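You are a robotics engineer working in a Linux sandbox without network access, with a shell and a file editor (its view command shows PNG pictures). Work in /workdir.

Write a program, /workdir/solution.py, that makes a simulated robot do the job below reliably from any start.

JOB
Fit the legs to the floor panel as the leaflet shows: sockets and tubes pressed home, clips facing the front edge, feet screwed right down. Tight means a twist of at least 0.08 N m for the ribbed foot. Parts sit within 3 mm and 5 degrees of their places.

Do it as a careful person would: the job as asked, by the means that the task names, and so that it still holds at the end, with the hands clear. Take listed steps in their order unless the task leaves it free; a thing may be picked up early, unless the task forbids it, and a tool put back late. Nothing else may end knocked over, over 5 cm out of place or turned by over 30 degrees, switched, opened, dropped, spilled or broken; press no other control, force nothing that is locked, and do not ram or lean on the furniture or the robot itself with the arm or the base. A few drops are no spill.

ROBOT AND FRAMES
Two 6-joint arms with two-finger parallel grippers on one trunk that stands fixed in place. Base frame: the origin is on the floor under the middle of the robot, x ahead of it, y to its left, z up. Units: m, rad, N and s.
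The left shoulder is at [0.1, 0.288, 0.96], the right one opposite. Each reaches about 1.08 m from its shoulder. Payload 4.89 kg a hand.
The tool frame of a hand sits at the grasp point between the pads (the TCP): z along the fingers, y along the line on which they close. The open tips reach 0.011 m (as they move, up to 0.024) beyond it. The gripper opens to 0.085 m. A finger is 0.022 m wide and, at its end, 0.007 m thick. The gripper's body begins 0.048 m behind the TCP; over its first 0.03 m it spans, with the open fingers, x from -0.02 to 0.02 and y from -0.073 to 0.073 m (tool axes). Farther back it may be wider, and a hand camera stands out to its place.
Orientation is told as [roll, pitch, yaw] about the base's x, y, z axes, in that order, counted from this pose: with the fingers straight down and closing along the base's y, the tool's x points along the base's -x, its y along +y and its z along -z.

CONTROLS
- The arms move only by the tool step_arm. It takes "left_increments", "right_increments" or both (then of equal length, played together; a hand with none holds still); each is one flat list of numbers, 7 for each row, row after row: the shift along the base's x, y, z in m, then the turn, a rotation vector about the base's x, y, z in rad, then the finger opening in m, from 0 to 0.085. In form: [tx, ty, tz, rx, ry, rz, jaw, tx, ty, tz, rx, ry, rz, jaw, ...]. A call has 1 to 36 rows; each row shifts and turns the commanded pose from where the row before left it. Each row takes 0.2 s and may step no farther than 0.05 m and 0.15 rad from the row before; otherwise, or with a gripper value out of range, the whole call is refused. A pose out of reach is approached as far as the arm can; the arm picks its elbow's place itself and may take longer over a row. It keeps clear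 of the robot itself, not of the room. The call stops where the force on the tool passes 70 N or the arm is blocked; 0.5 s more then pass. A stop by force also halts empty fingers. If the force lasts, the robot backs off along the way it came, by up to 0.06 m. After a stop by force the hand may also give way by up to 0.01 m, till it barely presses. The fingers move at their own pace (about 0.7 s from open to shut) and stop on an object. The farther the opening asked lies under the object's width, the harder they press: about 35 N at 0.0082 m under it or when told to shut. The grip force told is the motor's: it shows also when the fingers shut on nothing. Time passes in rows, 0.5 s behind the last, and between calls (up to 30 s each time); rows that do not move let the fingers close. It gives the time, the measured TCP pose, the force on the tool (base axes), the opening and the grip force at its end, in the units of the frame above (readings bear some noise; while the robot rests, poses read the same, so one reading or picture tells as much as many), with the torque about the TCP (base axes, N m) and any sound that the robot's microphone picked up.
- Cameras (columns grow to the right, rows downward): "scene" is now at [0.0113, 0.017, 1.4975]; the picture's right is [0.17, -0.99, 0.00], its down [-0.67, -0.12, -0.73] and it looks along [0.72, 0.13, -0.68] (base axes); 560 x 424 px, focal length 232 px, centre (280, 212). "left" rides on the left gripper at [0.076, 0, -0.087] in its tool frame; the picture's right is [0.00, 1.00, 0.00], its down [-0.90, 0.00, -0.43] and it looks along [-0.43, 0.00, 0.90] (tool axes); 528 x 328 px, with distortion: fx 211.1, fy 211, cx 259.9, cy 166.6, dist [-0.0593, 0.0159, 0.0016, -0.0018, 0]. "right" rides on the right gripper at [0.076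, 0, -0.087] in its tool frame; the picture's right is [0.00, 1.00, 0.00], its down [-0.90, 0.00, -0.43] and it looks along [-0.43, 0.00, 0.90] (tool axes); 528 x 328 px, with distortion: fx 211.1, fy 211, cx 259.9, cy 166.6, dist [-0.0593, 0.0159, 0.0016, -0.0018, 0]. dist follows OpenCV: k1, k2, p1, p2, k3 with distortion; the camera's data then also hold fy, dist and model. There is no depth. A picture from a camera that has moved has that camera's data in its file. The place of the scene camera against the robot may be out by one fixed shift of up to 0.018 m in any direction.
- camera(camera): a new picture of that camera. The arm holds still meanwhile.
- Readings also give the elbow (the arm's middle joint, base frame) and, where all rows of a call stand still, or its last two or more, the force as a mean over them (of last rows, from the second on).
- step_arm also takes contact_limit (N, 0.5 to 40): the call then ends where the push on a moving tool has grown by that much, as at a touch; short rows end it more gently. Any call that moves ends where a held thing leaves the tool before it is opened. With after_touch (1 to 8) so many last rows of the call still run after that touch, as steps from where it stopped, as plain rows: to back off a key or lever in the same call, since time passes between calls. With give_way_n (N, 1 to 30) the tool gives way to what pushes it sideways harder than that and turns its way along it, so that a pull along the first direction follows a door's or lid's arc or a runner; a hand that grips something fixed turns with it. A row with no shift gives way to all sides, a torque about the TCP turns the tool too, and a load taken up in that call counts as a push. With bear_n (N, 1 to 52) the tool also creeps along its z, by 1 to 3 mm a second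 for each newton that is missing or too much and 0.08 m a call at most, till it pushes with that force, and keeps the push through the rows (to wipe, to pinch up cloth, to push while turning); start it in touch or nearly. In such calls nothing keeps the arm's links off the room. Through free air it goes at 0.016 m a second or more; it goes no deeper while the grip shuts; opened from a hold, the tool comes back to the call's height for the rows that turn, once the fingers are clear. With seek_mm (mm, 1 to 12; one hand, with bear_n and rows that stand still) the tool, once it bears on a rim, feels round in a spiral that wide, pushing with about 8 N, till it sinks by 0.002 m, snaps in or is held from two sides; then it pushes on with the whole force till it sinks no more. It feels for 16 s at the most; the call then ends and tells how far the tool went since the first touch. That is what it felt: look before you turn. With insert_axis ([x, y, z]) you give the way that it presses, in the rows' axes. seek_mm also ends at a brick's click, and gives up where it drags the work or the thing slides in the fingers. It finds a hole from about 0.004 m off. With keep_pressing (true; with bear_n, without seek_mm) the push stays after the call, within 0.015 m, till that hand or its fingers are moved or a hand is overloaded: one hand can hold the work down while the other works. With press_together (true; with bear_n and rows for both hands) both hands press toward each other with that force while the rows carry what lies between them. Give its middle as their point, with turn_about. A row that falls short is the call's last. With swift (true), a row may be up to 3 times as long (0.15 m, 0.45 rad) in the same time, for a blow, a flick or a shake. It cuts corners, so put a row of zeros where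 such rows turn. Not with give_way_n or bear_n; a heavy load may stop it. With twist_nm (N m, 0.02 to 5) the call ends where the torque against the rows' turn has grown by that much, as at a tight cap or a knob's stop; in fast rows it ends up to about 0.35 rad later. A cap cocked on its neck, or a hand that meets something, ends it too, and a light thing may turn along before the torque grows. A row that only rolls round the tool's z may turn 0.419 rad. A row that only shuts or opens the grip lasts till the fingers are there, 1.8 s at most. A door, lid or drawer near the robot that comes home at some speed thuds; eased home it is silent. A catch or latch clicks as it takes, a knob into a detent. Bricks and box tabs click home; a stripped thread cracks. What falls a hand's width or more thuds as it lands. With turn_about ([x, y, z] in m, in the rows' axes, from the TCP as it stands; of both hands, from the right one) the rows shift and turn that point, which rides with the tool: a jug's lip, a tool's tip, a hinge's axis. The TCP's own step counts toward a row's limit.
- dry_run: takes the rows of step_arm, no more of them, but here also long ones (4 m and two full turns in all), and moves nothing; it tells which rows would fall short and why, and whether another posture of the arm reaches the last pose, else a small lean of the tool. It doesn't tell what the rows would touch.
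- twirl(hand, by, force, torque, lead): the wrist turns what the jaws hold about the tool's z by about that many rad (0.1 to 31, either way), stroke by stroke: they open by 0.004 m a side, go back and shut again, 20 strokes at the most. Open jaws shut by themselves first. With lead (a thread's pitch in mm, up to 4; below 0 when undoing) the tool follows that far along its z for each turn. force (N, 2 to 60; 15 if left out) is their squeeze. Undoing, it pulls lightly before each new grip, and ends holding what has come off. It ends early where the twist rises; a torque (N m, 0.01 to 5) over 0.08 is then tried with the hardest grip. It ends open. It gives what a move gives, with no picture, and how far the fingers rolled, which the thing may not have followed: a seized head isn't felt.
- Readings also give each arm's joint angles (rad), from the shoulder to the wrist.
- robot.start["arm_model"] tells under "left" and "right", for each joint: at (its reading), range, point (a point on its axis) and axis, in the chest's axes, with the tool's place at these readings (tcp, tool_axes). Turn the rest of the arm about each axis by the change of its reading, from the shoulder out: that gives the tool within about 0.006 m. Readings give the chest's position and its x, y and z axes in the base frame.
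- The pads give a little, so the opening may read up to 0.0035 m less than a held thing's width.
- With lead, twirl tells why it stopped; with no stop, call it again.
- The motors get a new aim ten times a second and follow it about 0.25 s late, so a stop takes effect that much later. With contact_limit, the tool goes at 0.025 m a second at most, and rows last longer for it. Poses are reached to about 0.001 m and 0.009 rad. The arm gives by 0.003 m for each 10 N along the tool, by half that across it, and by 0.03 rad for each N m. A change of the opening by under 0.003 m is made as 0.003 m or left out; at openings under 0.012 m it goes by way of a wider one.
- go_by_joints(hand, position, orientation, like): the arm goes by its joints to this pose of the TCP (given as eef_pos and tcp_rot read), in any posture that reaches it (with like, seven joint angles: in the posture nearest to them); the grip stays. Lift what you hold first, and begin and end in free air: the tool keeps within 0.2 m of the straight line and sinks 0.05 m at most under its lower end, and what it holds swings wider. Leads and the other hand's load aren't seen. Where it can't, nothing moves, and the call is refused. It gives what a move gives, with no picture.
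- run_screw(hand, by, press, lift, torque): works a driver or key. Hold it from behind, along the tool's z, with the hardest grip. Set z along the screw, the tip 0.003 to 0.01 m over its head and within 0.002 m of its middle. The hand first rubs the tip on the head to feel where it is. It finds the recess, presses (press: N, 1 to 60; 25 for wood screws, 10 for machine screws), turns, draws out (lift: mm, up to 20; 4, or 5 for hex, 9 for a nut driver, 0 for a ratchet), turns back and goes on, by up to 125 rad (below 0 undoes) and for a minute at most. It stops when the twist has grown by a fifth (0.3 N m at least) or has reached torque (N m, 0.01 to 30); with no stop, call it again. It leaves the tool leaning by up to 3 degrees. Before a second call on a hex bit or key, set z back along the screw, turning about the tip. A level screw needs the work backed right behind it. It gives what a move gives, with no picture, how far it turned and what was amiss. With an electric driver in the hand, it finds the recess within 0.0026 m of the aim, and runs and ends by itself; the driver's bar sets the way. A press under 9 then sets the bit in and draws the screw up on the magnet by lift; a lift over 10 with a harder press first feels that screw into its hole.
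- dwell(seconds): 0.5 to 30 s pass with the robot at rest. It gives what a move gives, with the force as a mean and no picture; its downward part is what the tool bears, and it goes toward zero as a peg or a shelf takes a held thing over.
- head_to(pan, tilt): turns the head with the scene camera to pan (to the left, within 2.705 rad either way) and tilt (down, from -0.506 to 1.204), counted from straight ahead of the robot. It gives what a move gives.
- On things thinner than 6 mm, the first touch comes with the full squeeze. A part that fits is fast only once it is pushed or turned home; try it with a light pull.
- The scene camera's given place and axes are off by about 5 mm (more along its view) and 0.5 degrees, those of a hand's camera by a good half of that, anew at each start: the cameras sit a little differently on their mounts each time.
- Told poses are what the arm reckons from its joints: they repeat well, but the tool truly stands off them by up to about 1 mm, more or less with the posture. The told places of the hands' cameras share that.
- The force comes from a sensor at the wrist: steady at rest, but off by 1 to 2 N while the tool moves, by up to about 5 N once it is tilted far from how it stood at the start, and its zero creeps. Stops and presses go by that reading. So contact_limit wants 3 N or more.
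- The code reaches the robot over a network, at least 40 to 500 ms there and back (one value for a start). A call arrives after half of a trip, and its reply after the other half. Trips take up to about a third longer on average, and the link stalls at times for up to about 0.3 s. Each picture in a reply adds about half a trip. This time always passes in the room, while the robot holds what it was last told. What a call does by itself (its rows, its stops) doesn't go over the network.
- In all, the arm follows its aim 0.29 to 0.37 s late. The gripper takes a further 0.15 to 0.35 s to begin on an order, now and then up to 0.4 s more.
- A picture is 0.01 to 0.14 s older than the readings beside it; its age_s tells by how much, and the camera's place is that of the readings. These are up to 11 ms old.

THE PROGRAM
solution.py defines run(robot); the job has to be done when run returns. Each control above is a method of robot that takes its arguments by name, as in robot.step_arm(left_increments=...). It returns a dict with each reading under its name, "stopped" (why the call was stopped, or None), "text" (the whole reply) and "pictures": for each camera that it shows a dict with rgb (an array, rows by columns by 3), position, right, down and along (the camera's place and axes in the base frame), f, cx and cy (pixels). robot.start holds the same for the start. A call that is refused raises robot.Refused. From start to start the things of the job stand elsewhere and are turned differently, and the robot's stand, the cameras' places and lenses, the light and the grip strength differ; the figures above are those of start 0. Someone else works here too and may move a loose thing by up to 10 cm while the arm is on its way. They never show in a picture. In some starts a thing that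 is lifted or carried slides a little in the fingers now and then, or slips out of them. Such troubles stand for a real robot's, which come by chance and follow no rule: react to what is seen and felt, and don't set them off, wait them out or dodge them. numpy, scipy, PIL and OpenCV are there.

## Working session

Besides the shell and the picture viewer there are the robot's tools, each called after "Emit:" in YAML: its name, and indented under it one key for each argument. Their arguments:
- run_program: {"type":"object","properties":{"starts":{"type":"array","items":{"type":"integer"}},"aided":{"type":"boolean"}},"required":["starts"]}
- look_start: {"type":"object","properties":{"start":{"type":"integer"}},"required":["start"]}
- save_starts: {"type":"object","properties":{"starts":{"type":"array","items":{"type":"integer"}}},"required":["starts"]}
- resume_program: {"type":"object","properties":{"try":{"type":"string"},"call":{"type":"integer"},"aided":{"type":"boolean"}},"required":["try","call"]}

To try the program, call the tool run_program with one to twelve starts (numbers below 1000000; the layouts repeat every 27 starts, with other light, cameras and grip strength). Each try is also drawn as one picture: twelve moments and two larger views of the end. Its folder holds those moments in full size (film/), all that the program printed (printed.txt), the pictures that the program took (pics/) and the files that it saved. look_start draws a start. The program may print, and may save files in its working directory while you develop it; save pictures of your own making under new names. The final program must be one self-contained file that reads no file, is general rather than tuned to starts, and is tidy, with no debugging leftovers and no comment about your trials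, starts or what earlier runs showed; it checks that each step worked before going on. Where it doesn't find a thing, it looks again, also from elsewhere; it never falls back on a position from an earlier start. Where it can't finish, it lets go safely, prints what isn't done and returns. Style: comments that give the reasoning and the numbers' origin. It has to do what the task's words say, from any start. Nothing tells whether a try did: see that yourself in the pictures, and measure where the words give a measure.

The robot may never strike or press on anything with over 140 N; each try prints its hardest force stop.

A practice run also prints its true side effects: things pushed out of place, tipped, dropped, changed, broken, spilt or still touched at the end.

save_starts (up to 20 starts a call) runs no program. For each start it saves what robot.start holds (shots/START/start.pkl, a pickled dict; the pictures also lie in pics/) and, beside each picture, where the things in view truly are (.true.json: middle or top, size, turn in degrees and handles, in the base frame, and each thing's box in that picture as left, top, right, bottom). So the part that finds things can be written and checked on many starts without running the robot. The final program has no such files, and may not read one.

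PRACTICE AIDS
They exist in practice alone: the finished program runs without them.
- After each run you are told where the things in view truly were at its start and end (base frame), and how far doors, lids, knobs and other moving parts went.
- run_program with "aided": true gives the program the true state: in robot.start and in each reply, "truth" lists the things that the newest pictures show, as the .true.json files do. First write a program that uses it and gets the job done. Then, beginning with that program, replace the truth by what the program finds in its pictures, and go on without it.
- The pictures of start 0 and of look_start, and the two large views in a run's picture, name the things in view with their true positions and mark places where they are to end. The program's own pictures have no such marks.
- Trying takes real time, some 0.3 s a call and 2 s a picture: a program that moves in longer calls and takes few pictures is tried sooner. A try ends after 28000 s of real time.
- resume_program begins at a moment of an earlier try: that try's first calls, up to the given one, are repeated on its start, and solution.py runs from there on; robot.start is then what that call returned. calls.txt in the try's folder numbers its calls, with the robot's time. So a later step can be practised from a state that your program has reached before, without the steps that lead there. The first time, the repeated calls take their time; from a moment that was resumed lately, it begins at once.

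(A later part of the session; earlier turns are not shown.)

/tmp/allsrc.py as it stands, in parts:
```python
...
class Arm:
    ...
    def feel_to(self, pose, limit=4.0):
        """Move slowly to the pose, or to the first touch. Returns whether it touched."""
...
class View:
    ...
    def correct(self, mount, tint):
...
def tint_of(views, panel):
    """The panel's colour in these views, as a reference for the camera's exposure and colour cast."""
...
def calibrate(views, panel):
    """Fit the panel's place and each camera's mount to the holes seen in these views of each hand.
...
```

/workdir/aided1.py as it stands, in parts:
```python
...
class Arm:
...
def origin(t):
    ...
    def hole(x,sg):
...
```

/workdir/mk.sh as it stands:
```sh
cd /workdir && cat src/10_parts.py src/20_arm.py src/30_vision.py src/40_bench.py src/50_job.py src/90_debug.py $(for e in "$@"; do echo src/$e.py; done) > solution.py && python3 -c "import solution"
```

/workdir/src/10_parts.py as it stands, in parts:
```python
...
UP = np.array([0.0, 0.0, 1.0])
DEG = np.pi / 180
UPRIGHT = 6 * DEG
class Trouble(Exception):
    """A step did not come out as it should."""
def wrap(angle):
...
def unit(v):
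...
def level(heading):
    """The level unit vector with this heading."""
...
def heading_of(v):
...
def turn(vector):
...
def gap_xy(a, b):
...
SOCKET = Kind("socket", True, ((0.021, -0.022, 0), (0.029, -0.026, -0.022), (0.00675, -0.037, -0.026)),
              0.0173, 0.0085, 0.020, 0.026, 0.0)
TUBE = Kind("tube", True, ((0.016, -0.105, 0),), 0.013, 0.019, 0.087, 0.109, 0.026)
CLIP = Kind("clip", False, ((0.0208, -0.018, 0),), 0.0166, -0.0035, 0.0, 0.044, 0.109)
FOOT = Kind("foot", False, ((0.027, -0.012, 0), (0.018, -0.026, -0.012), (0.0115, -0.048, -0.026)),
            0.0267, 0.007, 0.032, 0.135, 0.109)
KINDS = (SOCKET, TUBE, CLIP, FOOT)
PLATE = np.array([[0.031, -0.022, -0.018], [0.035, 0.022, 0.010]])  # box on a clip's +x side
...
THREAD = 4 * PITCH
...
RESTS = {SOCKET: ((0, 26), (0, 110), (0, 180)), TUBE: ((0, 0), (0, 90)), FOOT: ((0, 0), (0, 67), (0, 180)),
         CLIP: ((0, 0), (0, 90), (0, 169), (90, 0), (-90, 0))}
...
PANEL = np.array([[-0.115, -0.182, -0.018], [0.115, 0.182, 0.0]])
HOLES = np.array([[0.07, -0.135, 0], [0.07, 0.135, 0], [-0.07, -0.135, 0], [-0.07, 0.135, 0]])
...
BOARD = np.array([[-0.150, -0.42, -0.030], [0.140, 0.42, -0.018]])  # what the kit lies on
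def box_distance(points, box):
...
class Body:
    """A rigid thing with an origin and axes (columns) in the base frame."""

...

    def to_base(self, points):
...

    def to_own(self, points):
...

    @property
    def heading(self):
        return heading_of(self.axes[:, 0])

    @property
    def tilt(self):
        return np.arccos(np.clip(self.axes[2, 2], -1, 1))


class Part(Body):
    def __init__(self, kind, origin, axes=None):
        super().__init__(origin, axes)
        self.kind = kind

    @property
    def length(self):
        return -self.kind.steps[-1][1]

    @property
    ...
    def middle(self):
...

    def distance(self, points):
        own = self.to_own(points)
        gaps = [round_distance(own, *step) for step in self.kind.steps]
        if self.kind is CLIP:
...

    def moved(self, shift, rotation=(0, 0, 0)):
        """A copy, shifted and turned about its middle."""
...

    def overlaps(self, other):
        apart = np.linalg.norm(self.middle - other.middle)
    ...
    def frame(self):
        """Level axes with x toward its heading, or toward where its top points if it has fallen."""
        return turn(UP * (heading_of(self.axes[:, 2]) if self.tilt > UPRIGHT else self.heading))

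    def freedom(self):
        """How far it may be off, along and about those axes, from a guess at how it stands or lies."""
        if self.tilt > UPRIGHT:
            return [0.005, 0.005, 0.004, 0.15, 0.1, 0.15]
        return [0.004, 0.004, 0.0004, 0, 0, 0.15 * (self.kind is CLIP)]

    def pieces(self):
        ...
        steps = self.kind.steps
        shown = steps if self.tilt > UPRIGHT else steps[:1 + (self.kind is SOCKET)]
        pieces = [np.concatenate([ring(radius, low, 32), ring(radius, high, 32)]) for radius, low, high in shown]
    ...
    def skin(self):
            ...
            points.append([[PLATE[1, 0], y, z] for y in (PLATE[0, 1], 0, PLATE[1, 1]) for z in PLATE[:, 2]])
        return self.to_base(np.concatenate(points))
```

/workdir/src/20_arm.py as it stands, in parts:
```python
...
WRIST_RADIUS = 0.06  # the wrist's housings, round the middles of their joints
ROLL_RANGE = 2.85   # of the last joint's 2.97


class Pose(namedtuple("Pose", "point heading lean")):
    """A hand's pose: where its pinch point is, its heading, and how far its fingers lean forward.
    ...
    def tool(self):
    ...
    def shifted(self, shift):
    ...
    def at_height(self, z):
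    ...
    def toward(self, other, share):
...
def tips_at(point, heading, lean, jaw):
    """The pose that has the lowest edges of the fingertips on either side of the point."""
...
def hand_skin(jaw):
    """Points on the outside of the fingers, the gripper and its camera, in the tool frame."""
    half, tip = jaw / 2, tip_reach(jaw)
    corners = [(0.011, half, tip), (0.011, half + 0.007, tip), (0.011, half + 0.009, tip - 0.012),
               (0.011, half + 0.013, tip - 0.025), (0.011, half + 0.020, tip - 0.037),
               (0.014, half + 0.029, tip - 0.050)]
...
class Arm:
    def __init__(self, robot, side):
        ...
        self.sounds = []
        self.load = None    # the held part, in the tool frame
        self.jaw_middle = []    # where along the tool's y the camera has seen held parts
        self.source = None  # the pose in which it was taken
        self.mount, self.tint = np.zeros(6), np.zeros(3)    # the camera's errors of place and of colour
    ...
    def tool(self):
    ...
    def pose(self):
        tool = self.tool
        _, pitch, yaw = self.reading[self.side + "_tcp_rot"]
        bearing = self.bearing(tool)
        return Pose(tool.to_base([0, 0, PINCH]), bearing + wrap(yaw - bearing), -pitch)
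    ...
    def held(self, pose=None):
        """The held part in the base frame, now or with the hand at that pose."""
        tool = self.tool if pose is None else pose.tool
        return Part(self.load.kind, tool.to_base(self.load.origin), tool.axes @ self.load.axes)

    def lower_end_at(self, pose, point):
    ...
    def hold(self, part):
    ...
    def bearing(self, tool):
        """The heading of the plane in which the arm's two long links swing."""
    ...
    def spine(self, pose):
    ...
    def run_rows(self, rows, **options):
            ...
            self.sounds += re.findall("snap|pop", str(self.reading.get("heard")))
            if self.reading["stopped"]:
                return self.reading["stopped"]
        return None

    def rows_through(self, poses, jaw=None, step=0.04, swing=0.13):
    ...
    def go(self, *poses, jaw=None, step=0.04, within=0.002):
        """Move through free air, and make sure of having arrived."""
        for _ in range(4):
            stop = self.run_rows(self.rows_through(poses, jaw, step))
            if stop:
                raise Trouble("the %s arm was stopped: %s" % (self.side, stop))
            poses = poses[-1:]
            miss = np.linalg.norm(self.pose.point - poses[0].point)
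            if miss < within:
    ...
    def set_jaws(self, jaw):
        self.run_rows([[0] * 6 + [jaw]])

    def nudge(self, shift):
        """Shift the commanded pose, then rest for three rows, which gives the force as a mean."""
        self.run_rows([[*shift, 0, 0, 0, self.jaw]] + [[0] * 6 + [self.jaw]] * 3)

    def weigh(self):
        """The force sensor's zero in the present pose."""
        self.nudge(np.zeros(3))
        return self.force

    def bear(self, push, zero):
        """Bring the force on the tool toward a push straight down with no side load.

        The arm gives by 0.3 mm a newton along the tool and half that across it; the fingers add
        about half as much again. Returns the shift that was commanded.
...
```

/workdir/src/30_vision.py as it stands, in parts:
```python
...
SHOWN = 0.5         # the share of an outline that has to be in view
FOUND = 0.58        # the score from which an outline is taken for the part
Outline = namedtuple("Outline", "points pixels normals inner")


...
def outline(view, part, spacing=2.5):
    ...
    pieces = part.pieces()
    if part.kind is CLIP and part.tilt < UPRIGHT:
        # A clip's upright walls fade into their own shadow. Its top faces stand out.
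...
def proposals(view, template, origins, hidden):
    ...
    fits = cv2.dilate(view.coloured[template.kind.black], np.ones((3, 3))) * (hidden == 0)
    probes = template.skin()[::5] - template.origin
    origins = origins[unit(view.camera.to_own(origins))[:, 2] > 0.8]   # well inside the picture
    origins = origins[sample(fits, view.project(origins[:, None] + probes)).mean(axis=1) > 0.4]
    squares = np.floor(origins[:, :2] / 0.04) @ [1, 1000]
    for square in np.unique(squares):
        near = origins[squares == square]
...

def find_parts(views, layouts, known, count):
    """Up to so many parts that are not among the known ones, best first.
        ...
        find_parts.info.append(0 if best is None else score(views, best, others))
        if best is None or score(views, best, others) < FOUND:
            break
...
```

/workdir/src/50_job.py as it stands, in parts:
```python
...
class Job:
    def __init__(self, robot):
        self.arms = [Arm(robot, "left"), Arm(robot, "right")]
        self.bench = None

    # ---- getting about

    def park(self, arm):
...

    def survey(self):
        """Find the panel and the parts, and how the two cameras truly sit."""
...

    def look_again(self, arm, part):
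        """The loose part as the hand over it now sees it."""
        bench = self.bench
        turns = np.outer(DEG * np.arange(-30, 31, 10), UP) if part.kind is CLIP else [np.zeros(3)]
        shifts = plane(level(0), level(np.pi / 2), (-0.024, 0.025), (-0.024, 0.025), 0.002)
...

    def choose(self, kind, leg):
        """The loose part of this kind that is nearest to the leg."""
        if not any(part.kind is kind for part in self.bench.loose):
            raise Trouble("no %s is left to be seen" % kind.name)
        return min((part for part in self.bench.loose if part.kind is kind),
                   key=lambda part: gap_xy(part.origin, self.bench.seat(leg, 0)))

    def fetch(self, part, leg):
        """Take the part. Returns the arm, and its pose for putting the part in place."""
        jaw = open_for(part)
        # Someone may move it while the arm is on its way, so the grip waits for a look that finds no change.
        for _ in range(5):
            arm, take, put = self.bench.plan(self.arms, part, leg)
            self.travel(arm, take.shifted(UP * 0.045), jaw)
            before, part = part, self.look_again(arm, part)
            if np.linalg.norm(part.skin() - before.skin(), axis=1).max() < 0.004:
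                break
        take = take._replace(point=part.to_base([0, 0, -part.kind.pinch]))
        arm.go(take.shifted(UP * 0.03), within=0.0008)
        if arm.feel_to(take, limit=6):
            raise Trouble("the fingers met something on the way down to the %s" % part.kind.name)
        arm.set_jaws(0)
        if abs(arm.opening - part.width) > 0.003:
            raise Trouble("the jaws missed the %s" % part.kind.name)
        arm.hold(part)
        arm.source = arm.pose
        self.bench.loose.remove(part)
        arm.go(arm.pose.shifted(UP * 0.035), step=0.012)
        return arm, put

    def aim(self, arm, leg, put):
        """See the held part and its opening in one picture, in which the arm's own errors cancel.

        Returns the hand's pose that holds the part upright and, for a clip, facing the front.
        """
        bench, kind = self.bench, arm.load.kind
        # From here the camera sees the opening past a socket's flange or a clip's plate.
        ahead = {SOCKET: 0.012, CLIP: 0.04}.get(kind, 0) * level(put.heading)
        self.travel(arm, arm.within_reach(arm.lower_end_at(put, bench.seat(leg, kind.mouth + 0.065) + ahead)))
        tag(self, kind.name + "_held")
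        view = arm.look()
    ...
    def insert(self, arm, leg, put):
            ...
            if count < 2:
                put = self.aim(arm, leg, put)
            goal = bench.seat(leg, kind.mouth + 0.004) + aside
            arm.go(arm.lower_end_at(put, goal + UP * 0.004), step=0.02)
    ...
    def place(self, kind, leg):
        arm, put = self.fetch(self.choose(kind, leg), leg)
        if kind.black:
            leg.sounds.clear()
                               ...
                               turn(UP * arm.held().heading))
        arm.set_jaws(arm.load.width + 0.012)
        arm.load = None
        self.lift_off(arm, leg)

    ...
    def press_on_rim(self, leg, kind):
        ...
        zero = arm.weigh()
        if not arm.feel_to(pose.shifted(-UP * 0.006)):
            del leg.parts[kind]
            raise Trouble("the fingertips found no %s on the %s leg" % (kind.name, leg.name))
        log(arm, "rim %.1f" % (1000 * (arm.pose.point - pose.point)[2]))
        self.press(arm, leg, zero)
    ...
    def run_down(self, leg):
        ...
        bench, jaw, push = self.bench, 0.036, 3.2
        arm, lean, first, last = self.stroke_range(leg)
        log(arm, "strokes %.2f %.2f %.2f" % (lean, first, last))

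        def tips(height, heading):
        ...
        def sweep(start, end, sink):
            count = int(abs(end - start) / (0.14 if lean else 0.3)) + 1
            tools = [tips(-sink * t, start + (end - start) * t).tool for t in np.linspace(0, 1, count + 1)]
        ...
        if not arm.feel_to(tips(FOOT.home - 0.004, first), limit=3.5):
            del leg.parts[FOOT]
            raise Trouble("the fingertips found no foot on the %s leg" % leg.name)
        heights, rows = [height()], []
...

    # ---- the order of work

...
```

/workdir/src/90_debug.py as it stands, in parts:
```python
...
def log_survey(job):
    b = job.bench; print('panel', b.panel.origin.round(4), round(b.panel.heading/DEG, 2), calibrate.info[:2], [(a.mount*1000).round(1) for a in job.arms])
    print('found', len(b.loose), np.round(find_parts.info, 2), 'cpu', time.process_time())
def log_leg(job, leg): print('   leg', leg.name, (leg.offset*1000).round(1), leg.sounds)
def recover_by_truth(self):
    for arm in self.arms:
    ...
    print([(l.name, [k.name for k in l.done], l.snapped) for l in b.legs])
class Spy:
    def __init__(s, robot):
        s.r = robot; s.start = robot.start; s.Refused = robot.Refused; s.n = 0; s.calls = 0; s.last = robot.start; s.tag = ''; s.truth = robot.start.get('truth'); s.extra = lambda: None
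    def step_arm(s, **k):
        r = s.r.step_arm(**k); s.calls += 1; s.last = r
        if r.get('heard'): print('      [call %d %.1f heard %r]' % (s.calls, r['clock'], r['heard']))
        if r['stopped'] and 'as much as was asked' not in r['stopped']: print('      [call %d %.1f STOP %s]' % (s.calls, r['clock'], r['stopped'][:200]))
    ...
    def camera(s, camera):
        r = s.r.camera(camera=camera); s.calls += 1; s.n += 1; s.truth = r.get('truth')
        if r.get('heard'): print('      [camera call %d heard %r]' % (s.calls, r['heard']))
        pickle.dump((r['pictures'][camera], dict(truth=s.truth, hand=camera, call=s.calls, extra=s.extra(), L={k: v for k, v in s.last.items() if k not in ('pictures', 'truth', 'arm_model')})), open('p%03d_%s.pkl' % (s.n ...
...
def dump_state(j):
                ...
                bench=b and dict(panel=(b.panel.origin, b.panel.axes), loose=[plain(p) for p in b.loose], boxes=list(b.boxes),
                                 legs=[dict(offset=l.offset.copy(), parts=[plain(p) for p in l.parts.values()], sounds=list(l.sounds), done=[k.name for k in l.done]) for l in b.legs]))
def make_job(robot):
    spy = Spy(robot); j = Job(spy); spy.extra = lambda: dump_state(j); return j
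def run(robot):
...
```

```bash
cd /workdir && mkdir -p old/src_v2 && cp src/* old/src_v2/ && rm src/95_truth.py src/exp*.py && python3 - <<'EOF'
def sub(path, pairs):
    s = open(path).read()
    for a, b in pairs:
        assert s.count(a) == 1, (path, s.count(a), a)
        s = s.replace(a, b)
    open(path, 'w').write(s)

sub('src/10_parts.py', [
('''    @property
    def tilt(self):
        return np.arccos(np.clip(self.axes[2, 2], -1, 1))
''', '''    @property
    def tilt(self):
        return np.arccos(np.clip(self.axes[2, 2], -1, 1))

    @property
    def upright(self):
        return self.tilt < UPRIGHT

    @property
    def inverted(self):
        return self.tilt > np.pi - UPRIGHT

    def tilt_toward(self, heading):
        """How far its top is tipped toward this heading. Upside down counts as forward."""
        return np.pi if self.inverted else np.arctan2(self.axes[:, 2] @ level(heading), self.axes[2, 2])
'''),
('''    @property
    def width(self):
        return 2 * self.kind.steps[0][0]

''', ''),
('''    def distance(self, points):
        own = self.to_own(points)
        gaps''', '''    @property
    def on_edge(self):
        """Whether it is a clip that lies on one end of its plate."""
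        return self.kind is CLIP and abs(self.axes[2, 1]) > 0.7

    def grip(self):
        """Where the pads take it, and how wide it is there."""
        radius = self.kind.steps[0][0]
        if self.on_edge:
            return self.to_base([(PLATE[1, 0] - radius) / 2, 0, -self.kind.pinch]), PLATE[1, 0] + radius
        if self.kind is SOCKET and self.tilt > np.pi / 2:   # its flange overhangs its cup
            radius, low, high = SOCKET.steps[1]
            return self.to_base([0, 0, (low + high) / 2]), 2 * radius
        return self.to_base([0, 0, -self.kind.pinch]), 2 * radius

    def distance(self, points):
        own = self.to_own(points)
        gaps'''),
('''    def overlaps(self, other):''', '''    def carried(self, start, end):
        """Where it is once the body that holds it has gone from start to end."""
        return Part(self.kind, end.to_base(start.to_own(self.origin)), end.axes @ start.axes.T @ self.axes)

    def overlaps(self, other):'''),
("return turn(UP * (heading_of(self.axes[:, 2]) if self.tilt > UPRIGHT else self.heading))",
 "return turn(UP * (self.heading if self.upright else heading_of(self.axes[:, 2])))"),
('''        if self.tilt > UPRIGHT:
            return [0.005, 0.005, 0.004, 0.15, 0.1, 0.15]
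        return [0.004, 0.004, 0.0004, 0, 0, 0.15 * (self.kind is CLIP)]''',
 '''        if self.upright:
            return [0.004, 0.004, 0.0004, 0, 0, 0.15 * (self.kind is CLIP)]
        return [0.005, 0.005, 0.004, 0.15, 0.1, 0.15]'''),
("shown = steps if self.tilt > UPRIGHT else steps[:1 + (self.kind is SOCKET)]", "shown = steps[:1 + (self.kind is SOCKET)] if self.upright else steps"),
('''        return self.to_base(np.concatenate(points))''', '''        return self.to_base(np.concatenate(points))


BASE = Body(np.zeros(3))'''),
])

sub('src/20_arm.py', [
("(0.011, half + 0.009, tip - 0.012),\n               (0.011, half + 0.013, tip - 0.025)", "(0.011, half + 0.008, tip - 0.012),\n               (0.011, half + 0.012, tip - 0.025)"),
('''        self.load = None    # the held part, in the tool frame
''', '''        self.load = None    # the held part, in the tool frame
        self.width = 0.0    # of that part, between the pads
'''),
("self.source = None  # the pose in which it was taken", "self.source = None  # the pose in which it was taken, and the part as it then stood"),
('''        tool = self.tool if pose is None else pose.tool
        return Part(self.load.kind, tool.to_base(self.load.origin), tool.axes @ self.load.axes)
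''', '''        return self.load.carried(BASE, self.tool if pose is None else pose.tool)
'''),
('''        tool = self.tool
        self.load = Part(part.kind, tool.to_own(part.origin), tool.axes.T @ part.axes)
''', '''        self.load = part.carried(self.tool, BASE)
'''),
('''            if self.reading["stopped"]:
                return self.reading["stopped"]
        return None
''', '''            stop = self.reading["stopped"]
            if self.load is not None and (self.opening < self.width - 0.006 or LEFT_THE_TOOL in str(stop)):
                kind, self.load = self.load.kind, None
                raise Trouble("the %s slipped out of the fingers" % kind.name)
            if stop:
                return stop
        return None
'''),
('''        for _ in range(4):
            stop = self.run_rows(self.rows_through(poses, jaw, step))
            if stop:
                raise Trouble("the %s arm was stopped: %s" % (self.side, stop))
            poses = poses[-1:]
''', '''        miss = np.inf
        for _ in range(4):
            stop = self.run_rows(self.rows_through(poses, jaw, step))
            if stop and LEFT_THE_TOOL in stop:  # also said when empty fingertips lift off what they pressed
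                continue
            if stop:
                raise Trouble("the %s arm was stopped: %s" % (self.side, stop))
            poses = poses[-1:]
'''),
('''        self.run_rows([[0] * 6 + [jaw]])

''', '''        self.run_rows([[0] * 6 + [jaw]])

    def take(self, part):
        self.set_jaws(0)
        self.width = part.grip()[1]
        if abs(self.opening - self.width) > 0.0035:     # the pads give by up to that much
            raise Trouble("the jaws missed the %s" % part.kind.name)
        self.hold(part)
        self.source = self.pose, part

    def let_go(self):
        self.load = None
        self.set_jaws(min(self.opening + 0.013, 0.085))

'''),
("ROLL_RANGE = 2.85   # of the last joint's 2.97\n", "ROLL_RANGE = 2.85   # of the last joint's 3.05\nLEFT_THE_TOOL = \"the held thing left the tool\"\n"),
])
sub('src/30_vision.py', [
("if part.kind is CLIP and part.tilt < UPRIGHT:", "if part.kind is CLIP and part.upright:"),
("def find_parts(views, layouts, known, count):", "def find_parts(views, layouts, known, count, least):"),
("        if best is None or score(views, best, others) < FOUND:", "        if best is None or score(views, best, others) < least:"),
("FOUND = 0.58        # the score from which an outline is taken for the part\n", "FOUND = 0.58        # the score from which an outline is taken for the part\nSURE = 0.75         # and from which it cannot be that part in another attitude\n"),
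('''    probes = template.skin()[::5] - template.origin
    origins = origins[unit(view.camera.to_own(origins))[:, 2] > 0.8]   # well inside the picture
    origins = origins[sample(fits, view.project(origins[:, None] + probes)).mean(axis=1) > 0.4]
''', '''    probes = template.skin()[::5] - template.origin
    origins = origins[unit(view.camera.to_own(origins))[:, 2] > 0.8]   # well inside the picture
    for some, share in ((probes[::4], 0.2), (probes, 0.4)):
        origins = origins[sample(fits, view.project(origins[:, None] + some)).mean(axis=1) > share]
'''),
])
EOF
cat > src/40_bench.py <<'EOF'


# ---------------------------------------------------------------- the bench, and room to move on it

COUNTS = {SOCKET: 4, FOOT: 4, TUBE: 4, CLIP: 2}     # the plainest to see come first
LEANS = DEG * np.array([0, 6, 10, 14, 18, 22, 26, 30])
LOW_LEANS = DEG * np.arange(-65, 36, 5)     # at ground level; beyond them the palm or the camera touches down
CLEAR = 0.012       # kept between the moving hand and anything else
# What the waiting parts stand in or on, as boxes from their rims: two racks and a peg.
STANDS = {SOCKET: np.array([[-0.026, -0.048, -0.038], [0.026, 0.048, -0.026]]),
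          FOOT: np.array([[-0.026, -0.048, -0.05], [0.026, 0.048, -0.026]]),
          TUBE: np.array([[-0.012, -0.012, -0.105], [0.012, 0.012, -0.081]])}
# How far over its home a part is let go. The palm meets the tube's end before a clip is quite down.
# A foot is let go short of its thread, which would pull a gripped one sideways.
LET_GO = {SOCKET: 0.0, TUBE: 0.0, CLIP: 0.0095, FOOT: THREAD + 0.002}
# The tilts (degrees) at which a part can be set down on its way back to upright.
STAGES = {SOCKET: (26, 110), TUBE: (0,), CLIP: (0, 90), FOOT: (67, 90)}

# How a part is to be carried: taken with this opening and put down, as `laid` if not yet in its place.
Plan = namedtuple("Plan", "cost arm jaw take put laid")


def cheapest(plans):
    return min((plan for plan in plans if np.isfinite(plan.cost)), key=lambda plan: plan.cost, default=None)


def grip_headings(arm, part):
    """The headings in which the hand can grip the part, each with a cost."""
    if part.kind is not CLIP and (part.upright or part.inverted):
        return [(arm.outward(part.origin) + aside, 0) for aside in DEG * np.arange(-90, 91, 10)]
    # The jaws close across the plane in which a part has tipped, so that a change of lean stands it up.
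    # On a clip they go on the ring's sides, clear of the plate.
    across = part.axes[:, int(not part.on_edge)] if part.kind is CLIP else np.cross(UP, part.axes[:, 2])
    askews = DEG * np.arange(-30, 31, 10) if part.upright else [0]
    return [(heading_of(across) + half * np.pi + askew, 0.5 * abs(askew))
            for half in np.arange(-2.5, 3) for askew in askews]


class Leg:
    def __init__(self, hole):
        self.hole = hole
        self.name = "%s %s" % ("front" if hole[0] < 0 else "rear", "left" if hole[1] > 0 else "right")
        self.kinds = KINDS if hole[0] < 0 else (SOCKET, TUBE, FOOT)
        self.done = 0               # how many of them have been fitted and checked
        self.parts = {}             # those that are on it, by kind
        self.offset = np.zeros(3)   # where the working hand last found it, against the panel's fit
        self.sounds = []            # the snaps and pops since its last push fit was set in

    @property
    def snapped(self):
        return self.sounds[-1:] == ["snap"]


class Bench:
    """What is where, and how a hand can get at it."""

    def __init__(self, panel):
        self.panel = panel
        self.legs = [Leg(hole) for hole in HOLES]
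        self.loose = []
        self.boxes = [BOARD, PANEL]     # in the panel's frame

    def seat(self, leg, height):
        return self.panel.to_base(leg.hole + UP * height) + leg.offset

    def height(self, leg, point):
        return point[2] - self.seat(leg, 0)[2]

    def parts(self, but=()):
        fitted = [part for leg in self.legs for part in leg.parts.values()]
        return [part for part in self.loose + fitted if part not in but]

    def missing(self, kind):
        return COUNTS[kind] - sum(part.kind is kind for part in self.parts())

    # ---- where parts may be

    def add_stands(self):
        """Note the stands under the waiting parts. The kit is the same on both sides of the panel."""
        for part in self.loose:
            if part.kind in STANDS and part.upright:
                x, y, z = self.panel.to_own(part.origin)
                self.boxes += [STANDS[part.kind] + [x, side * y, z] for side in (-1, 1)]

    def ground(self, xy):
        """The height of the bench, or of what stands on it, at these places in the panel's frame."""
        z = np.full(len(xy), BOARD[0, 2])
        for low, high in sorted(self.boxes, key=lambda box: box[1, 2]):
            z[((xy > low[:2]) & (xy < high[:2])).all(axis=1)] = high[2]
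        return z

    def layouts(self, kind, fallen):
        """The ways in which a part may wait on the board or lie about, each with its possible origins."""
        # The leaflet, which has pictures of the parts, stands just behind the board.
        low, high = BOARD[:, :2] + ([[-0.1, -0.18], [0.02, 0.18]] if fallen else [[-0.01], [0.01]])
        xy = np.stack(np.meshgrid(*(np.arange(a, b, 0.003) for a, b in zip(low, high))), axis=-1).reshape(-1, 2)
        layouts = []
        for roll, pitch in RESTS[kind] if fallen else [(0, 0)]:
            headings = 360 if kind is CLIP or pitch % 90 else 180 if pitch == 90 else 1
            for heading in range(0, headings, 15):
                axes = Rotation.from_euler("xyz", [roll, pitch, heading], degrees=True).as_matrix()
                template = Part(kind, np.zeros(3), axes)
                z = np.full(len(xy), kind.stock)
                if fallen:
                    z = self.ground(xy + template.middle[:2]) - template.skin()[:, 2].min()
                layouts.append((template, self.panel.to_base(np.column_stack([xy, z]))))
        return layouts

    def find_on_leg(self, views, kind, leg):
        """The part of this kind that sits best on the leg, pressed or screwed home or not yet, and its score."""
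        heights = kind.home + np.arange(0, {FOOT: THREAD, CLIP: 0}.get(kind, 0.004) + 0.001, 0.002)
        headings = DEG * np.arange(0, 360 if kind is CLIP else 1, 5)
        others = self.parts(leg.parts.values())
        if kind is CLIP:    # it shows past the foot and the tube's upper end
            upper = TUBE._replace(steps=((TUBE.steps[0][0], CLIP.home - TUBE.home, 0),))
            others += [Part(upper, self.seat(leg, TUBE.home))] + [p for p in leg.parts.values() if p.kind is FOOT]
        guess = max((Part(kind, self.seat(leg, height), turn(UP * heading))
                     for height, heading in product(heights, headings)), key=lambda part: score(views, part, others))
        part = refine(views, guess, [0.0015, 0.0015, 0.0005, 0, 0, 0.1 * (kind is CLIP)], others=others)
        return part, score(views, part, others)

    # ---- room for the hand

    def clearance(self, points, but=()):
        own = self.panel.to_own(points)
        low, high = np.transpose(self.boxes, (1, 0, 2))
        gaps = [own[:, 2].min() - BOARD[0, 2], box_distance(own[:, None], (low, high)).min()]
        return min(gaps + [part.distance(points).min() for part in self.parts(but)])

    def room(self, arm, poses, skin, but=()):
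        """The least gap that the hand (or these points of it) and the wrist keep in these poses."""
        hand = np.concatenate([pose.tool.to_base(skin) for pose in poses])
        wrist = np.concatenate([arm.spine(pose) for pose in poses])
        return min(self.clearance(hand, but), self.clearance(wrist) - WRIST_RADIUS)

    def route(self, arm, goal, jaw):
        """Up, across and down, at the lowest height at which the hand and its load pass everything."""
        start, skin = arm.pose, hand_skin(max(jaw, arm.opening) if arm.load is None else arm.opening)
        if arm.load is not None:
            skin = np.concatenate([skin, arm.load.skin()])
        if (gap_xy(start.point, goal.point) < 0.01
                and np.hypot(start.heading - goal.heading, start.lean - goal.lean) < 0.1):
            return [goal]
        for z in max(start.point[2], goal.point[2]) + np.arange(0, 0.25, 0.01):
            a, b = start.at_height(z), goal.at_height(z)
            way = [arm.within_reach(a.toward(b, share)) for share in np.linspace(0, 1, 25)]
            if self.room(arm, way, skin) > CLEAR:
                break
        return way[::6] + [goal]

    def cost(self, arm, pose, rise, jaw, but, least=0.003):
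        """The cost of coming down to this pose from so far above; inf without the reach or the least room."""
        if not (arm.reaches(pose) and arm.reaches(pose.shifted(UP * rise), spare=0.007)):
            return np.inf
        # The fingertips may come closer to the ground than the rest of the hand to anything.
        skin = hand_skin(jaw)
        points = pose.tool.to_base(skin)
        room = min(self.room(arm, [pose], skin[points[:, 2] > pose.point[2] - 0.003], but),
                   self.clearance(points + UP * 0.003, but) + 0.003)
        if room < least:
            return np.inf
        return (100 * max(0.0, CLEAR - room) + 0.1 * abs(pose.heading - arm.bearing(pose.tool))
                + 3 * max(0.0, abs(pose.lean) - 0.6))

    def stance_over(self, arms, leg, height, jaw):
        """An arm, and a pose in which its empty hand can work on the top of the leg."""
        point = self.seat(leg, height)
        for lean, arm in product(LEANS, sorted(arms, key=lambda arm: gap_xy(point, arm.base))):
            poses = [Pose(point, arm.outward(point) + aside, lean) for aside in DEG * np.arange(-90, 91, 10)]
            costs = [self.cost(arm, pose, 0.03, jaw, leg.parts.values()) for pose in poses]
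            if np.isfinite(min(costs)):
                return arm, poses[np.argmin(costs)]
        raise Trouble("no hand can get at the %s leg" % leg.name)

    def stance_beside(self, arms, leg):
        """An arm, a pose in which it grips the tube between the clip and the foot, and one to start from."""
        point, skin, best = self.seat(leg, 0.078), hand_skin(0.046), (0.003, None)
        for arm, lean, aside in product(arms, DEG * np.array([55, 50, 60]), DEG * np.arange(-110, 111, 10)):
            grip = Pose(point, arm.outward(point) + aside, lean)
            back = grip.shifted(-0.06 * level(grip.heading))
            way = [grip, grip.toward(back, 0.5)] + [back.shifted(UP * z) for z in (0, 0.03, 0.06, 0.09)]
            if all(arm.reaches(pose) for pose in way):
                merit = min(self.room(arm, way, skin, [leg.parts[TUBE]]), 0.01) - 0.001 * abs(aside)
                best = max(best, (merit, (arm, grip, back)), key=lambda option: option[0])
        if best[1] is None:
            raise Trouble("no hand can get at the %s tube from the side" % leg.name)
        return best[1]

    # ---- planning to carry a part

    def takes(self, arm, part, lean, upright, least):
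        """The ways to take the part with this lean, or with the lean that this becomes once it is upright."""
        (point, width), floor = part.grip(), part.skin()[:, 2].min()
        for heading, extra in grip_headings(arm, part):
            pose = Pose(point, heading, lean - upright * part.tilt_toward(heading))
            lowest = tips_at(UP * (floor + 0.002), heading, pose.lean, width)
            pose = pose.at_height(max(point[2], lowest.point[2]))
            for jaw, narrow in ((width + (0.012 if part.kind is CLIP else 0.02), 0), (width + 0.006, 1)):
                cost = self.cost(arm, pose, 0.05, min(jaw, 0.085), [part], least) + extra + narrow
                if np.isfinite(cost):
                    yield Plan(cost + gap_xy(point, arm.base), arm, jaw, pose, None, None)
                    break

    def plan_fitting(self, arms, part, leg):
        """The best way to take the part straight to its place, or None."""
        kind, best = part.kind, None
        target = self.seat(leg, kind.home + LET_GO[kind] - kind.pinch)
        over = kind.mouth + part.length + 0.015 - kind.home - LET_GO[kind]
        but = [part, *leg.parts.values()]
        if part.tilt > (UPRIGHT if kind is CLIP else 95 * DEG):
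            return None
        # At more than 14 degrees the fingertips would meet a socket's flange.
        for lean, arm in product(LEANS[:4] if kind is SOCKET else LEANS, arms):
            if best and best.cost < 4 * lean + gap_xy(part.origin, arm.base):
                continue
            takes = sorted(self.takes(arm, part, lean, True, 0.003), key=lambda plan: plan.cost)
            for plan in takes if kind is CLIP else takes[:1]:
                headings = arm.outward(target) + DEG * np.arange(-90, 91, 10)
                if kind is CLIP:
                    headings = (plan.take.heading + wrap(self.panel.heading + np.pi - part.heading)
                                + 2 * np.pi * np.arange(-1, 2))
                puts = [Pose(target, heading, lean) for heading in headings]
                best = cheapest([best] * bool(best) + [
                    plan._replace(put=put, cost=plan.cost + 4 * lean + self.cost(arm, put, over, plan.jaw, but))
                    for put in puts])
        return best

    def plan_turning(self, arms, part):
        """The best way to lay the part on the panel's middle: as upright as can be, its top toward the robot."""
        spots = self.panel.to_base([[0, 0, 0.001], [-0.04, 0.06, 0.001], [-0.04, -0.06, 0.001]])
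        spot = max(spots, key=lambda spot: min(self.clearance(spot[None] + UP * 0.05, [part]), 0.045))
        takes = []
        for arm, lean in product(arms, LOW_LEANS):
            takes += sorted(self.takes(arm, part, lean, False, 0.0005), key=lambda plan: plan.cost)[:2]
        for tilt in [tilt for tilt in DEG * np.array(STAGES[part.kind]) if tilt < part.tilt - 0.2] + [part.tilt]:
            options = []
            for plan, aside in product(takes, DEG * np.arange(-160, 161, 20)):
                tipped = part.tilt_toward(plan.take.heading)
                put = Pose(spot, plan.arm.outward(spot) + aside, plan.take.lean + tipped - np.sign(tipped) * tilt)
                if LOW_LEANS[0] <= put.lean <= LOW_LEANS[-1]:
                    laid = part.carried(plan.take.tool, put.tool)
                    shift = spot - np.append(laid.middle[:2], laid.skin()[:, 2].min())
                    cost = (plan.cost + self.cost(plan.arm, put.shifted(shift), 0.05, plan.jaw, [part])
                            + 2 * laid.axes[:, 2] @ self.panel.axes[:, 0])
                    options.append(plan._replace(cost=cost, put=put.shifted(shift), laid=laid.moved(shift)))
            if cheapest(options):
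                return cheapest(options)
        raise Trouble("no hand can get at the %s where it lies" % part.kind.name)
EOF
```

```text
(no output)
```

```bash
cd /workdir && python3 - <<'EOF'
def sub(path, pairs):
    s = open(path).read()
    for a, b in pairs:
        assert s.count(a) == 1, (path, s.count(a), a)
        s = s.replace(a, b)
    open(path, 'w').write(s)
def between(path, start, end, new):
    s = open(path).read(); i = s.index(start); j = s.index(end, i) if end else len(s)
    open(path, 'w').write(s[:i] + new + s[j:])
J='src/50_job.py'
sub(J, [
('''COUNTS = {SOCKET: 4, FOOT: 4, TUBE: 4, CLIP: 2}     # the plainest to see come first
''', '''# Where the left hand looks from, in the panel's frame, with its heading and lean in degrees. The right
# hand's places mirror them. The first two sets pass well over a finished leg.
OVER_KIT = [(-0.06, 0.31, 0.23, 0, 0), (0, 0.31, 0.19, -30, 0), (-0.03, 0.05, 0.22, 0, 0)]
FROM_ELSEWHERE = [(-0.1, 0.42, 0.21, 60, 0), (0, 0.17, 0.2, -80, 0), (-0.14, 0.2, 0.21, 0, -15)]
ROUND_HOLES = [(-0.04, 0.12, 0.13, 115, 0), (-0.06, 0.12, 0.13, 0, 30), (-0.09, 0.12, 0.13, 0, -20),
               (-0.04, 0.12, 0.13, -115, 0)]
'''),
('''        self.arms = [Arm(robot, "left"), Arm(robot, "right")]
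        self.bench = None
''', '''        self.arms = [Arm(robot, "left"), Arm(robot, "right")]
        self.troubles = (Trouble, robot.Refused)
        self.bench = None
        self.shaken = None  # the leg that was in work when a trouble came, till stock has been taken
'''),
("        put = self.aim(arm, leg, put)\n            goal", "        put = self.aim(arm, leg, put)\n            goal"),
('''        arm, put = self.fetch(self.choose(kind, leg), leg)
''', '''        arm, put = self.fetch(self.choose(kind, leg), leg)
'''),
('''        arm.set_jaws(arm.load.width + 0.012)
        arm.load = None
        self.lift_off(arm, leg)''', '''        arm.let_go()
        self.lift_off(arm, leg)'''),
('''        if not arm.feel_to(pose.shifted(-UP * 0.006)):
            del leg.parts[kind]
            raise Trouble("the fingertips found no %s on the %s leg" % (kind.name, leg.name))
''', '''        if not arm.feel_to(pose.shifted(-UP * 0.006)) or (arm.pose.point - pose.point)[2] > 0.007:
            raise Trouble("the fingertips do not find the %s %s ready to press" % (leg.name, kind.name))
'''),
('''            del leg.parts[FOOT]
''', ''),
])
between(J, "    def survey(self):", "    def look_again(", '''    def look_round(self, spots):
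        """A list of views for each hand."""
        panel = self.bench.panel
        tag(self, "survey")
        return [[self.look_from(arm, Pose(panel.to_base([x, side * y, z]), panel.heading + side * heading * DEG,
                                          lean * DEG))
                 for x, y, z, heading, lean in spots] for arm, side in zip(self.arms, (1, -1))]

    def find_missing(self, views, fallen):
        """Look for the parts that are not accounted for, where they wait or also in any other attitude."""
        bench = self.bench
        for kind in filter(bench.missing, COUNTS):
            layouts = bench.layouts(kind, False) + (bench.layouts(kind, True) if fallen else [])
            bench.loose += find_parts(views, layouts, bench.parts(), bench.missing(kind), FOUND if fallen else SURE)

    def survey(self):
        """Find the panel and the parts, and how the two cameras truly sit."""
        for arm in self.arms:
            self.park(arm)
        self.bench = Bench(self.seek_panel())
        views = self.look_round(OVER_KIT + ROUND_HOLES)
        self.bench.panel, mounts = calibrate(views, self.bench.panel)
        for arm, own, mount in zip(self.arms, views, mounts):
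            arm.mount, arm.tint = mount, tint_of(own, self.bench.panel)
            for view in own:
                view.correct(arm.mount, arm.tint)
        kit = [view for own in views for view in own[:len(OVER_KIT)]]
        self.find_missing(kit, fallen=False)
        self.bench.add_stands()
        self.find_missing(kit, fallen=True)
        log_survey(self)

    def take_stock(self, leg):
        """See anew how far the leg is built and where the loose parts are."""
        bench, views = self.bench, []
        for spots in (OVER_KIT, FROM_ELSEWHERE):
            views += sum(self.look_round(spots), [])
            bench.loose = [part for part in bench.loose if score(views, part, bench.parts([part])) > SURE]
            # The part in work may have dropped into its place, or the one under it have come off.
            for index in reversed(range(min(leg.done + 1, len(leg.kinds)))):
                kind = leg.kinds[index]
                part, merit = bench.find_on_leg(views, kind, leg)
                log_on_leg(self, leg, part, merit)
                if merit > (FOUND if kind in leg.parts else SURE):
                    leg.parts[kind] = part
                    break
                leg.parts.pop(kind, None)
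                leg.done = min(leg.done, index)
            self.find_missing(views, fallen=True)
            log_stock(self)
            if not any(map(bench.missing, KINDS)):
                return

''')
sub(J, [("turns = np.outer(DEG * np.arange(-30, 31, 10), UP) if part.kind is CLIP else [np.zeros(3)]",
         "turns = np.outer(DEG * np.arange(-30, 31, 10) if part.kind is CLIP or not part.upright else [0], UP)")])
between(J, "    def choose(self", "    def aim(self", '''    def choose(self, kind, leg):
        """The nearest loose part of this kind. Fallen ones go first, while there is most room round them."""
        parts = [part for part in self.bench.loose if part.kind is kind]
        if not parts:
            raise Trouble("no %s is left to be seen" % kind.name)
        return min(parts, key=lambda part: (part.upright, gap_xy(part.origin, self.bench.seat(leg, 0))))

    def fetch(self, part, leg):
        """Take the part, by way of the panel's middle if need be. Returns the arm and its pose at the leg."""
        bench = self.bench
        for _ in range(8):
            plan = bench.plan_fitting(self.arms, part, leg) or bench.plan_turning(self.arms, part)
            log_plan(self, plan)
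            arm = plan.arm
            self.travel(arm, plan.take.shifted(UP * 0.045), plan.jaw)
            # Someone may move it while the arm is on its way, so the grip waits for a look that finds no change.
            before, part = part, self.look_again(arm, part)
            if np.linalg.norm(part.skin() - before.skin(), axis=1).max() > 0.004:
                continue
            take = plan.take.shifted(part.grip()[0] - before.grip()[0])
            arm.go(take.shifted(UP * 0.03), within=0.0008)
            if arm.feel_to(take, limit=6) and (arm.pose.point - take.point)[2] > 0.003:
                raise Trouble("the fingers met something on the way down to the %s" % part.kind.name)
            arm.take(part)
            bench.loose.remove(part)
            arm.go(arm.pose.shifted(UP * 0.035), step=0.012)
            if plan.laid is None:
                return arm, plan.put
            part = plan.laid
            self.set_down(arm, plan.put, part)
        raise Trouble("the %s cannot be taken so that it would fit" % part.kind.name)

    def set_down(self, arm, pose, part):
        """Lower the load till it rests, as this part, and let go."""
        self.travel(arm, pose.shifted(UP * 0.035), within=0.001)
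        arm.feel_to(pose.shifted(-UP * 0.003), limit=3.5)
        log(arm, "set down %.1f" % (1000 * (arm.pose.point - pose.point)[2]))
        arm.let_go()
        self.bench.loose.append(part)
        arm.go(pose.shifted(UP * 0.045), step=0.015)

''')
between(J, "    # ---- the order of work", None, '''    # ---- turning a clip to the front

    def square_clip(self, leg):
        """See that the clip is down and faces the front. If not, swing it round with its plate between the jaws."""
        bench, ahead = self.bench, self.bench.panel.heading
        arm = min(self.arms, key=lambda arm: gap_xy(bench.seat(leg, 0), arm.base))

        def before(angle, gap, height=CLIP.home + 0.004, lean=25 * DEG):
            return Pose(bench.seat(leg, height) - gap * level(ahead + angle), ahead + angle, lean)

        for _ in range(5):
            tag(self, "final")
            view = self.look_from(arm, before(0, 0.08, 0.1, 15 * DEG))
            clip, merit = bench.find_on_leg([view], CLIP, leg)
            log_on_leg(self, leg, clip, merit)
            if merit < FOUND:
                raise Trouble("the %s clip is not to be seen in its place" % leg.name)
            leg.parts[CLIP] = clip
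            leg.offset[:2] += (clip.origin - bench.seat(leg, 0))[:2]
            askew = wrap(clip.heading + np.pi - ahead)
            if abs(askew) < 2.5 * DEG:  # half of what is allowed, and three times the error of seeing it
                return
            # The jaws leave the 44 mm plate a millimetre of play, which is a degree either way.
            arm.go(before(askew, 0.08), jaw=0.06)
            if arm.feel_to(before(askew, 0.04)):
                raise Trouble("the fingers met something on the way to the %s clip" % leg.name)
            arm.set_jaws(0.045)
            end = -np.sign(askew) * DEG
            arm.go(*(before(angle, 0.04) for angle in np.linspace(askew, end, 5)), within=0.0007)
            arm.set_jaws(0.06)
            arm.go(before(end, 0.08))
        raise Trouble("the %s clip does not turn to the front" % leg.name)

    # ---- the order of work

    def fit(self, leg, last):
        """Build the leg up to this kind of part."""
        for kind in leg.kinds[leg.done:]:
            if KINDS.index(kind) > KINDS.index(last):
                break
            log_step(self, kind, leg)
            if kind not in leg.parts:
                self.place(kind, leg)
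            if kind is CLIP:
                self.square_clip(leg)
            if kind is FOOT:
                self.screw_home(leg)
            elif not leg.snapped:
                self.press_on_rim(leg, SOCKET if kind is SOCKET else TUBE)
            leg.done += 1
            log_leg(self, leg)

    def finish(self, leg):
        """A tube that turned with its foot may have dragged its clip round."""
        self.fit(leg, FOOT)
        for _ in range(3 if CLIP in leg.kinds else 0):
            self.square_clip(leg)
            if leg.snapped:
                return
            self.press_from_side(leg)
        if not leg.snapped:
            raise Trouble("the %s tube does not stay home" % leg.name)

    def free_hands(self):
        """Put back what is held, open the jaws and rise clear of the legs."""
        for arm in self.arms:
            if arm.load is not None:
                try:
                    self.set_down(arm, *arm.source)
                except self.troubles as trouble:
                    print("Trouble:", trouble)
            arm.let_go()
            clear = self.bench.panel.origin[2] + 0.19
            if arm.pose.point[2] < clear:
                arm.go(*(arm.within_reach(arm.pose.at_height(z)) for z in np.linspace(arm.pose.point[2], clear, 4)),
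                       within=0.01)

    def attempt(self, step, leg, *more):
        """Do a step on the leg, taking stock anew after each trouble. Returns whether it came off."""
        for arm in self.arms:
            arm.sounds = leg.sounds
        for _ in range(5):
            try:
                if self.shaken:
                    self.free_hands()
                    self.take_stock(self.shaken)
                    self.shaken = None
                step(leg, *more)
                return True
            except self.troubles as trouble:
                print("Trouble:", trouble)
                self.shaken = self.shaken or leg
        return False

    def build(self):
        """Fit all of one kind before the next, as the leaflet has it. Returns what is left undone."""
        self.survey()
        legs = self.bench.legs
        for kind in KINDS:
            legs = [leg for leg in legs if self.attempt(self.fit, leg, kind)]
        legs = [leg for leg in legs if self.attempt(self.finish, leg)]
        return ["the %s leg's %s" % (leg.name, ", ".join(kind.name for kind in leg.kinds[leg.done:]) or "last check")
                for leg in self.bench.legs if leg not in legs]

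    def run(self):
        try:
            undone = self.build()
        except self.troubles as trouble:
            undone = ["all four legs, as %s" % trouble]
        try:
            if self.shaken:
                self.free_hands()
            for arm in self.arms:
                self.park(arm)
        except self.troubles as trouble:
            undone.append("parking the hands, as %s" % trouble)
        print("Not done: " + "; ".join(undone) if undone else "All four legs are fitted.")


def run(robot):
    Job(robot).run()
''')
sub(J, [('''        arm, lean, first, last = self.stroke_range(leg)
        log(arm, "strokes''', '''        arm, lean, first, last = self.stroke_range(leg)
        lean, first, last, swing = variant(self, leg, arm, lean, first, last)
        log(arm, "strokes'''),
("count = int(abs(end - start) / (0.14 if lean else 0.3)) + 1", "count = int(abs(end - start) / swing) + 1")])
D='src/90_debug.py'
between(D, "def recover_by_truth", "class Spy", '''def log_step(job, kind, leg): print(kind.name, leg.name); job.arms[0].robot.step = (kind, leg)
def log_plan(job, p):
    if p.laid is not None or abs(p.take.lean - p.put.lean) > .01 or p.cost > 3:
        f = lambda q: '%s h%.0f l%.0f' % (q.point.round(3), q.heading/DEG, q.lean/DEG)
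        print('   PLAN %s cost %.1f jaw %.3f take %s put %s' % (p.arm.side, p.cost, p.jaw, f(p.take), f(p.put)), '' if p.laid is None else 'laid %.0f' % (p.laid.tilt/DEG), 'cpu %.0f' % time.process_time())
def log_on_leg(job, leg, p, merit): print('      p%03d on leg %s %s %.2f h%.1f yaw %.1f %s' % (job.arms[0].robot.n, leg.name, p.kind.name, merit, 1000*job.bench.height(leg, p.origin), wrap(p.heading + np.pi - job.bench.panel.heading)/DEG, versus(truths(job), p)))
def log_stock(job):
    b = job.bench; T = job.arms[0].robot.seen()
    print('   STOCK p%03d missing' % job.arms[0].robot.n, [k.name for k in KINDS if b.missing(k)], np.round(find_parts.info, 2), 'cpu %.0f' % time.process_time()); find_parts.info.clear()
    for p in b.loose:
        if not p.upright or p.kind is CLIP: print('      loose', p.kind.name, p.middle.round(3), versus(T, p))
    for t in T:
        if t.t['tilt'] > 5: print('      true', t.t['name'], t.t['centre'], 'tilt', t.t['tilt'], 'yaw', t.t['yaw'])
def variant(job, leg, arm, lean, first, last):
    if lean: return lean, first, last, .14
    v = 'BCD'[(int(job.arms[0].robot.start['pictures']['scene']['rgb'].sum()) + job.bench.legs.index(leg)) % 3]
    print('   VARIANT', v); mid = arm.outward(job.bench.seat(leg, 0))
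    return {'B': (0, first, last, .14), 'C': (0, mid + 1.1, mid - 1.1, .14), 'D': (15*DEG, mid + 1.1, mid - 1.1, .14)}[v]
DROPS = lambda spy: None
''')
sub(D, [("print('found', len(b.loose), np.round(find_parts.info, 2), 'cpu', time.process_time())", "print('found', len(b.loose)); log_stock(job)"),
("s.extra = lambda: None\n", "s.extra = lambda: None; s.recent = []; s.step = None\n    def seen(s):\n        T = []\n        for tr in s.recent[-14:][::-1][:14 if s.step is None else 6]:\n            for t in tr or []:\n                if t['name'] in NAMES and all(t['centre'] != q.t['centre'] for q in T): T.append(from_truth(t))\n        return T\n"),
("s.truth = r.get('truth')\n", "s.truth = r.get('truth'); s.recent.append(s.truth)\n"),
("        r = s.r.step_arm(**k); s.calls += 1; s.last = r\n", "        r = s.inject(k) or s.r.step_arm(**k); s.calls += 1; s.last = r\n"),
("    def step_arm(s, **k):", "    def inject(s, k): return None\n    def step_arm(s, **k):"),
("done=[k.name for k in l.done]", "done=l.done"),
("spy.extra = lambda: dump_state(j); return j", "spy.extra = lambda: dump_state(j); spy.job = j; return j"),
])
EOF
sh mk.sh && cat > /tmp/t23.py <<'EOF'
import sys, time; sys.path.insert(0,'/workdir')
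from vt import *
exec(open('/workdir/src/40_bench.py').read())
np.set_printoptions(suppress=True, linewidth=200, precision=3)
class Rb: start=pickle.load(open('/workdir/shots/7/start.pkl','rb'))
arms=[Arm(Rb,'left'),Arm(Rb,'right')]
R=[r for r in RUNS if r.endswith('start7')][0]
V=[load(f,CAL[R][2]) for f in files(R,'survey')]
b=Bench(Body(*CAL[R][:2])); t0=time.time()
for fallen in (False,True):
    for kind in filter(b.missing,COUNTS):
        L=b.layouts(kind,False)+(b.layouts(kind,True) if fallen else [])
        b.loose+=find_parts(V,L,b.parts(),b.missing(kind),FOUND if fallen else SURE)
    if not fallen: b.add_stands()
    print(np.round(find_parts.info,2),time.time()-t0)
p=b.loose[-1]; print(p.middle,p.axes[:,2],[t.t for v in V for t in v.T if t.tilt>.1][:1])
for l in b.legs: l.parts[SOCKET]=Part(SOCKET,b.seat(l,SOCKET.home))
b.loose=[q for q in b.loose if q.kind is not SOCKET]
f = lambda q: '%s h%.0f l%.0f' % (q.point.round(3), q.heading/DEG, q.lean/DEG)
for _ in range(3):
    t0=time.time(); pl=b.plan_fitting(arms,p,b.legs[0]) or b.plan_turning(arms,p)
    print(pl.arm.side,pl.cost,pl.jaw,f(pl.take),f(pl.put),pl.laid and (pl.laid.middle,pl.laid.axes[:,2]),time.time()-t0)
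    if pl.laid is None: break
    b.loose.remove(p); p=pl.laid; b.loose.append(p)
pickle.dump(([(q.kind.name,q.origin,q.axes) for q in b.loose],b.boxes),open('/tmp/kit.pkl','wb'))
EOF
./py /tmp/t23.py
```

```text
[0.97 0.92 0.9  0.81 0.94 0.93 0.92 0.92 0.97 0.96 0.95 0.37 0.97 0.97] 10.884914875030518
[0.97 0.92 0.9  0.81 0.94 0.93 0.92 0.92 0.97 0.96 0.95 0.37 0.97 0.97 0.75] 13.441099166870117
[0.897 0.379 0.767] [-0.992 -0.129  0.011] [{'name': 'leg tube', 'centre': [0.896, 0.38, 0.768], 'size': [0.032, 0.032, 0.105], 'yaw': -83.0, 'tilt': 90, 'foot_top_z': [0.751, 0.785]}]Traceback (most recent call last):
  File "/tmp/t23.py", line 21, in <module>
    t0=time.time(); pl=b.plan_fitting(arms,p,b.legs[0]) or b.plan_turning(arms,p)
                                                           ~~~~~~~~~~~~~~^^^^^^^^
  File "<string>", line 248, in plan_turning
vt.Trouble: no hand can get at the tube where it lies
```

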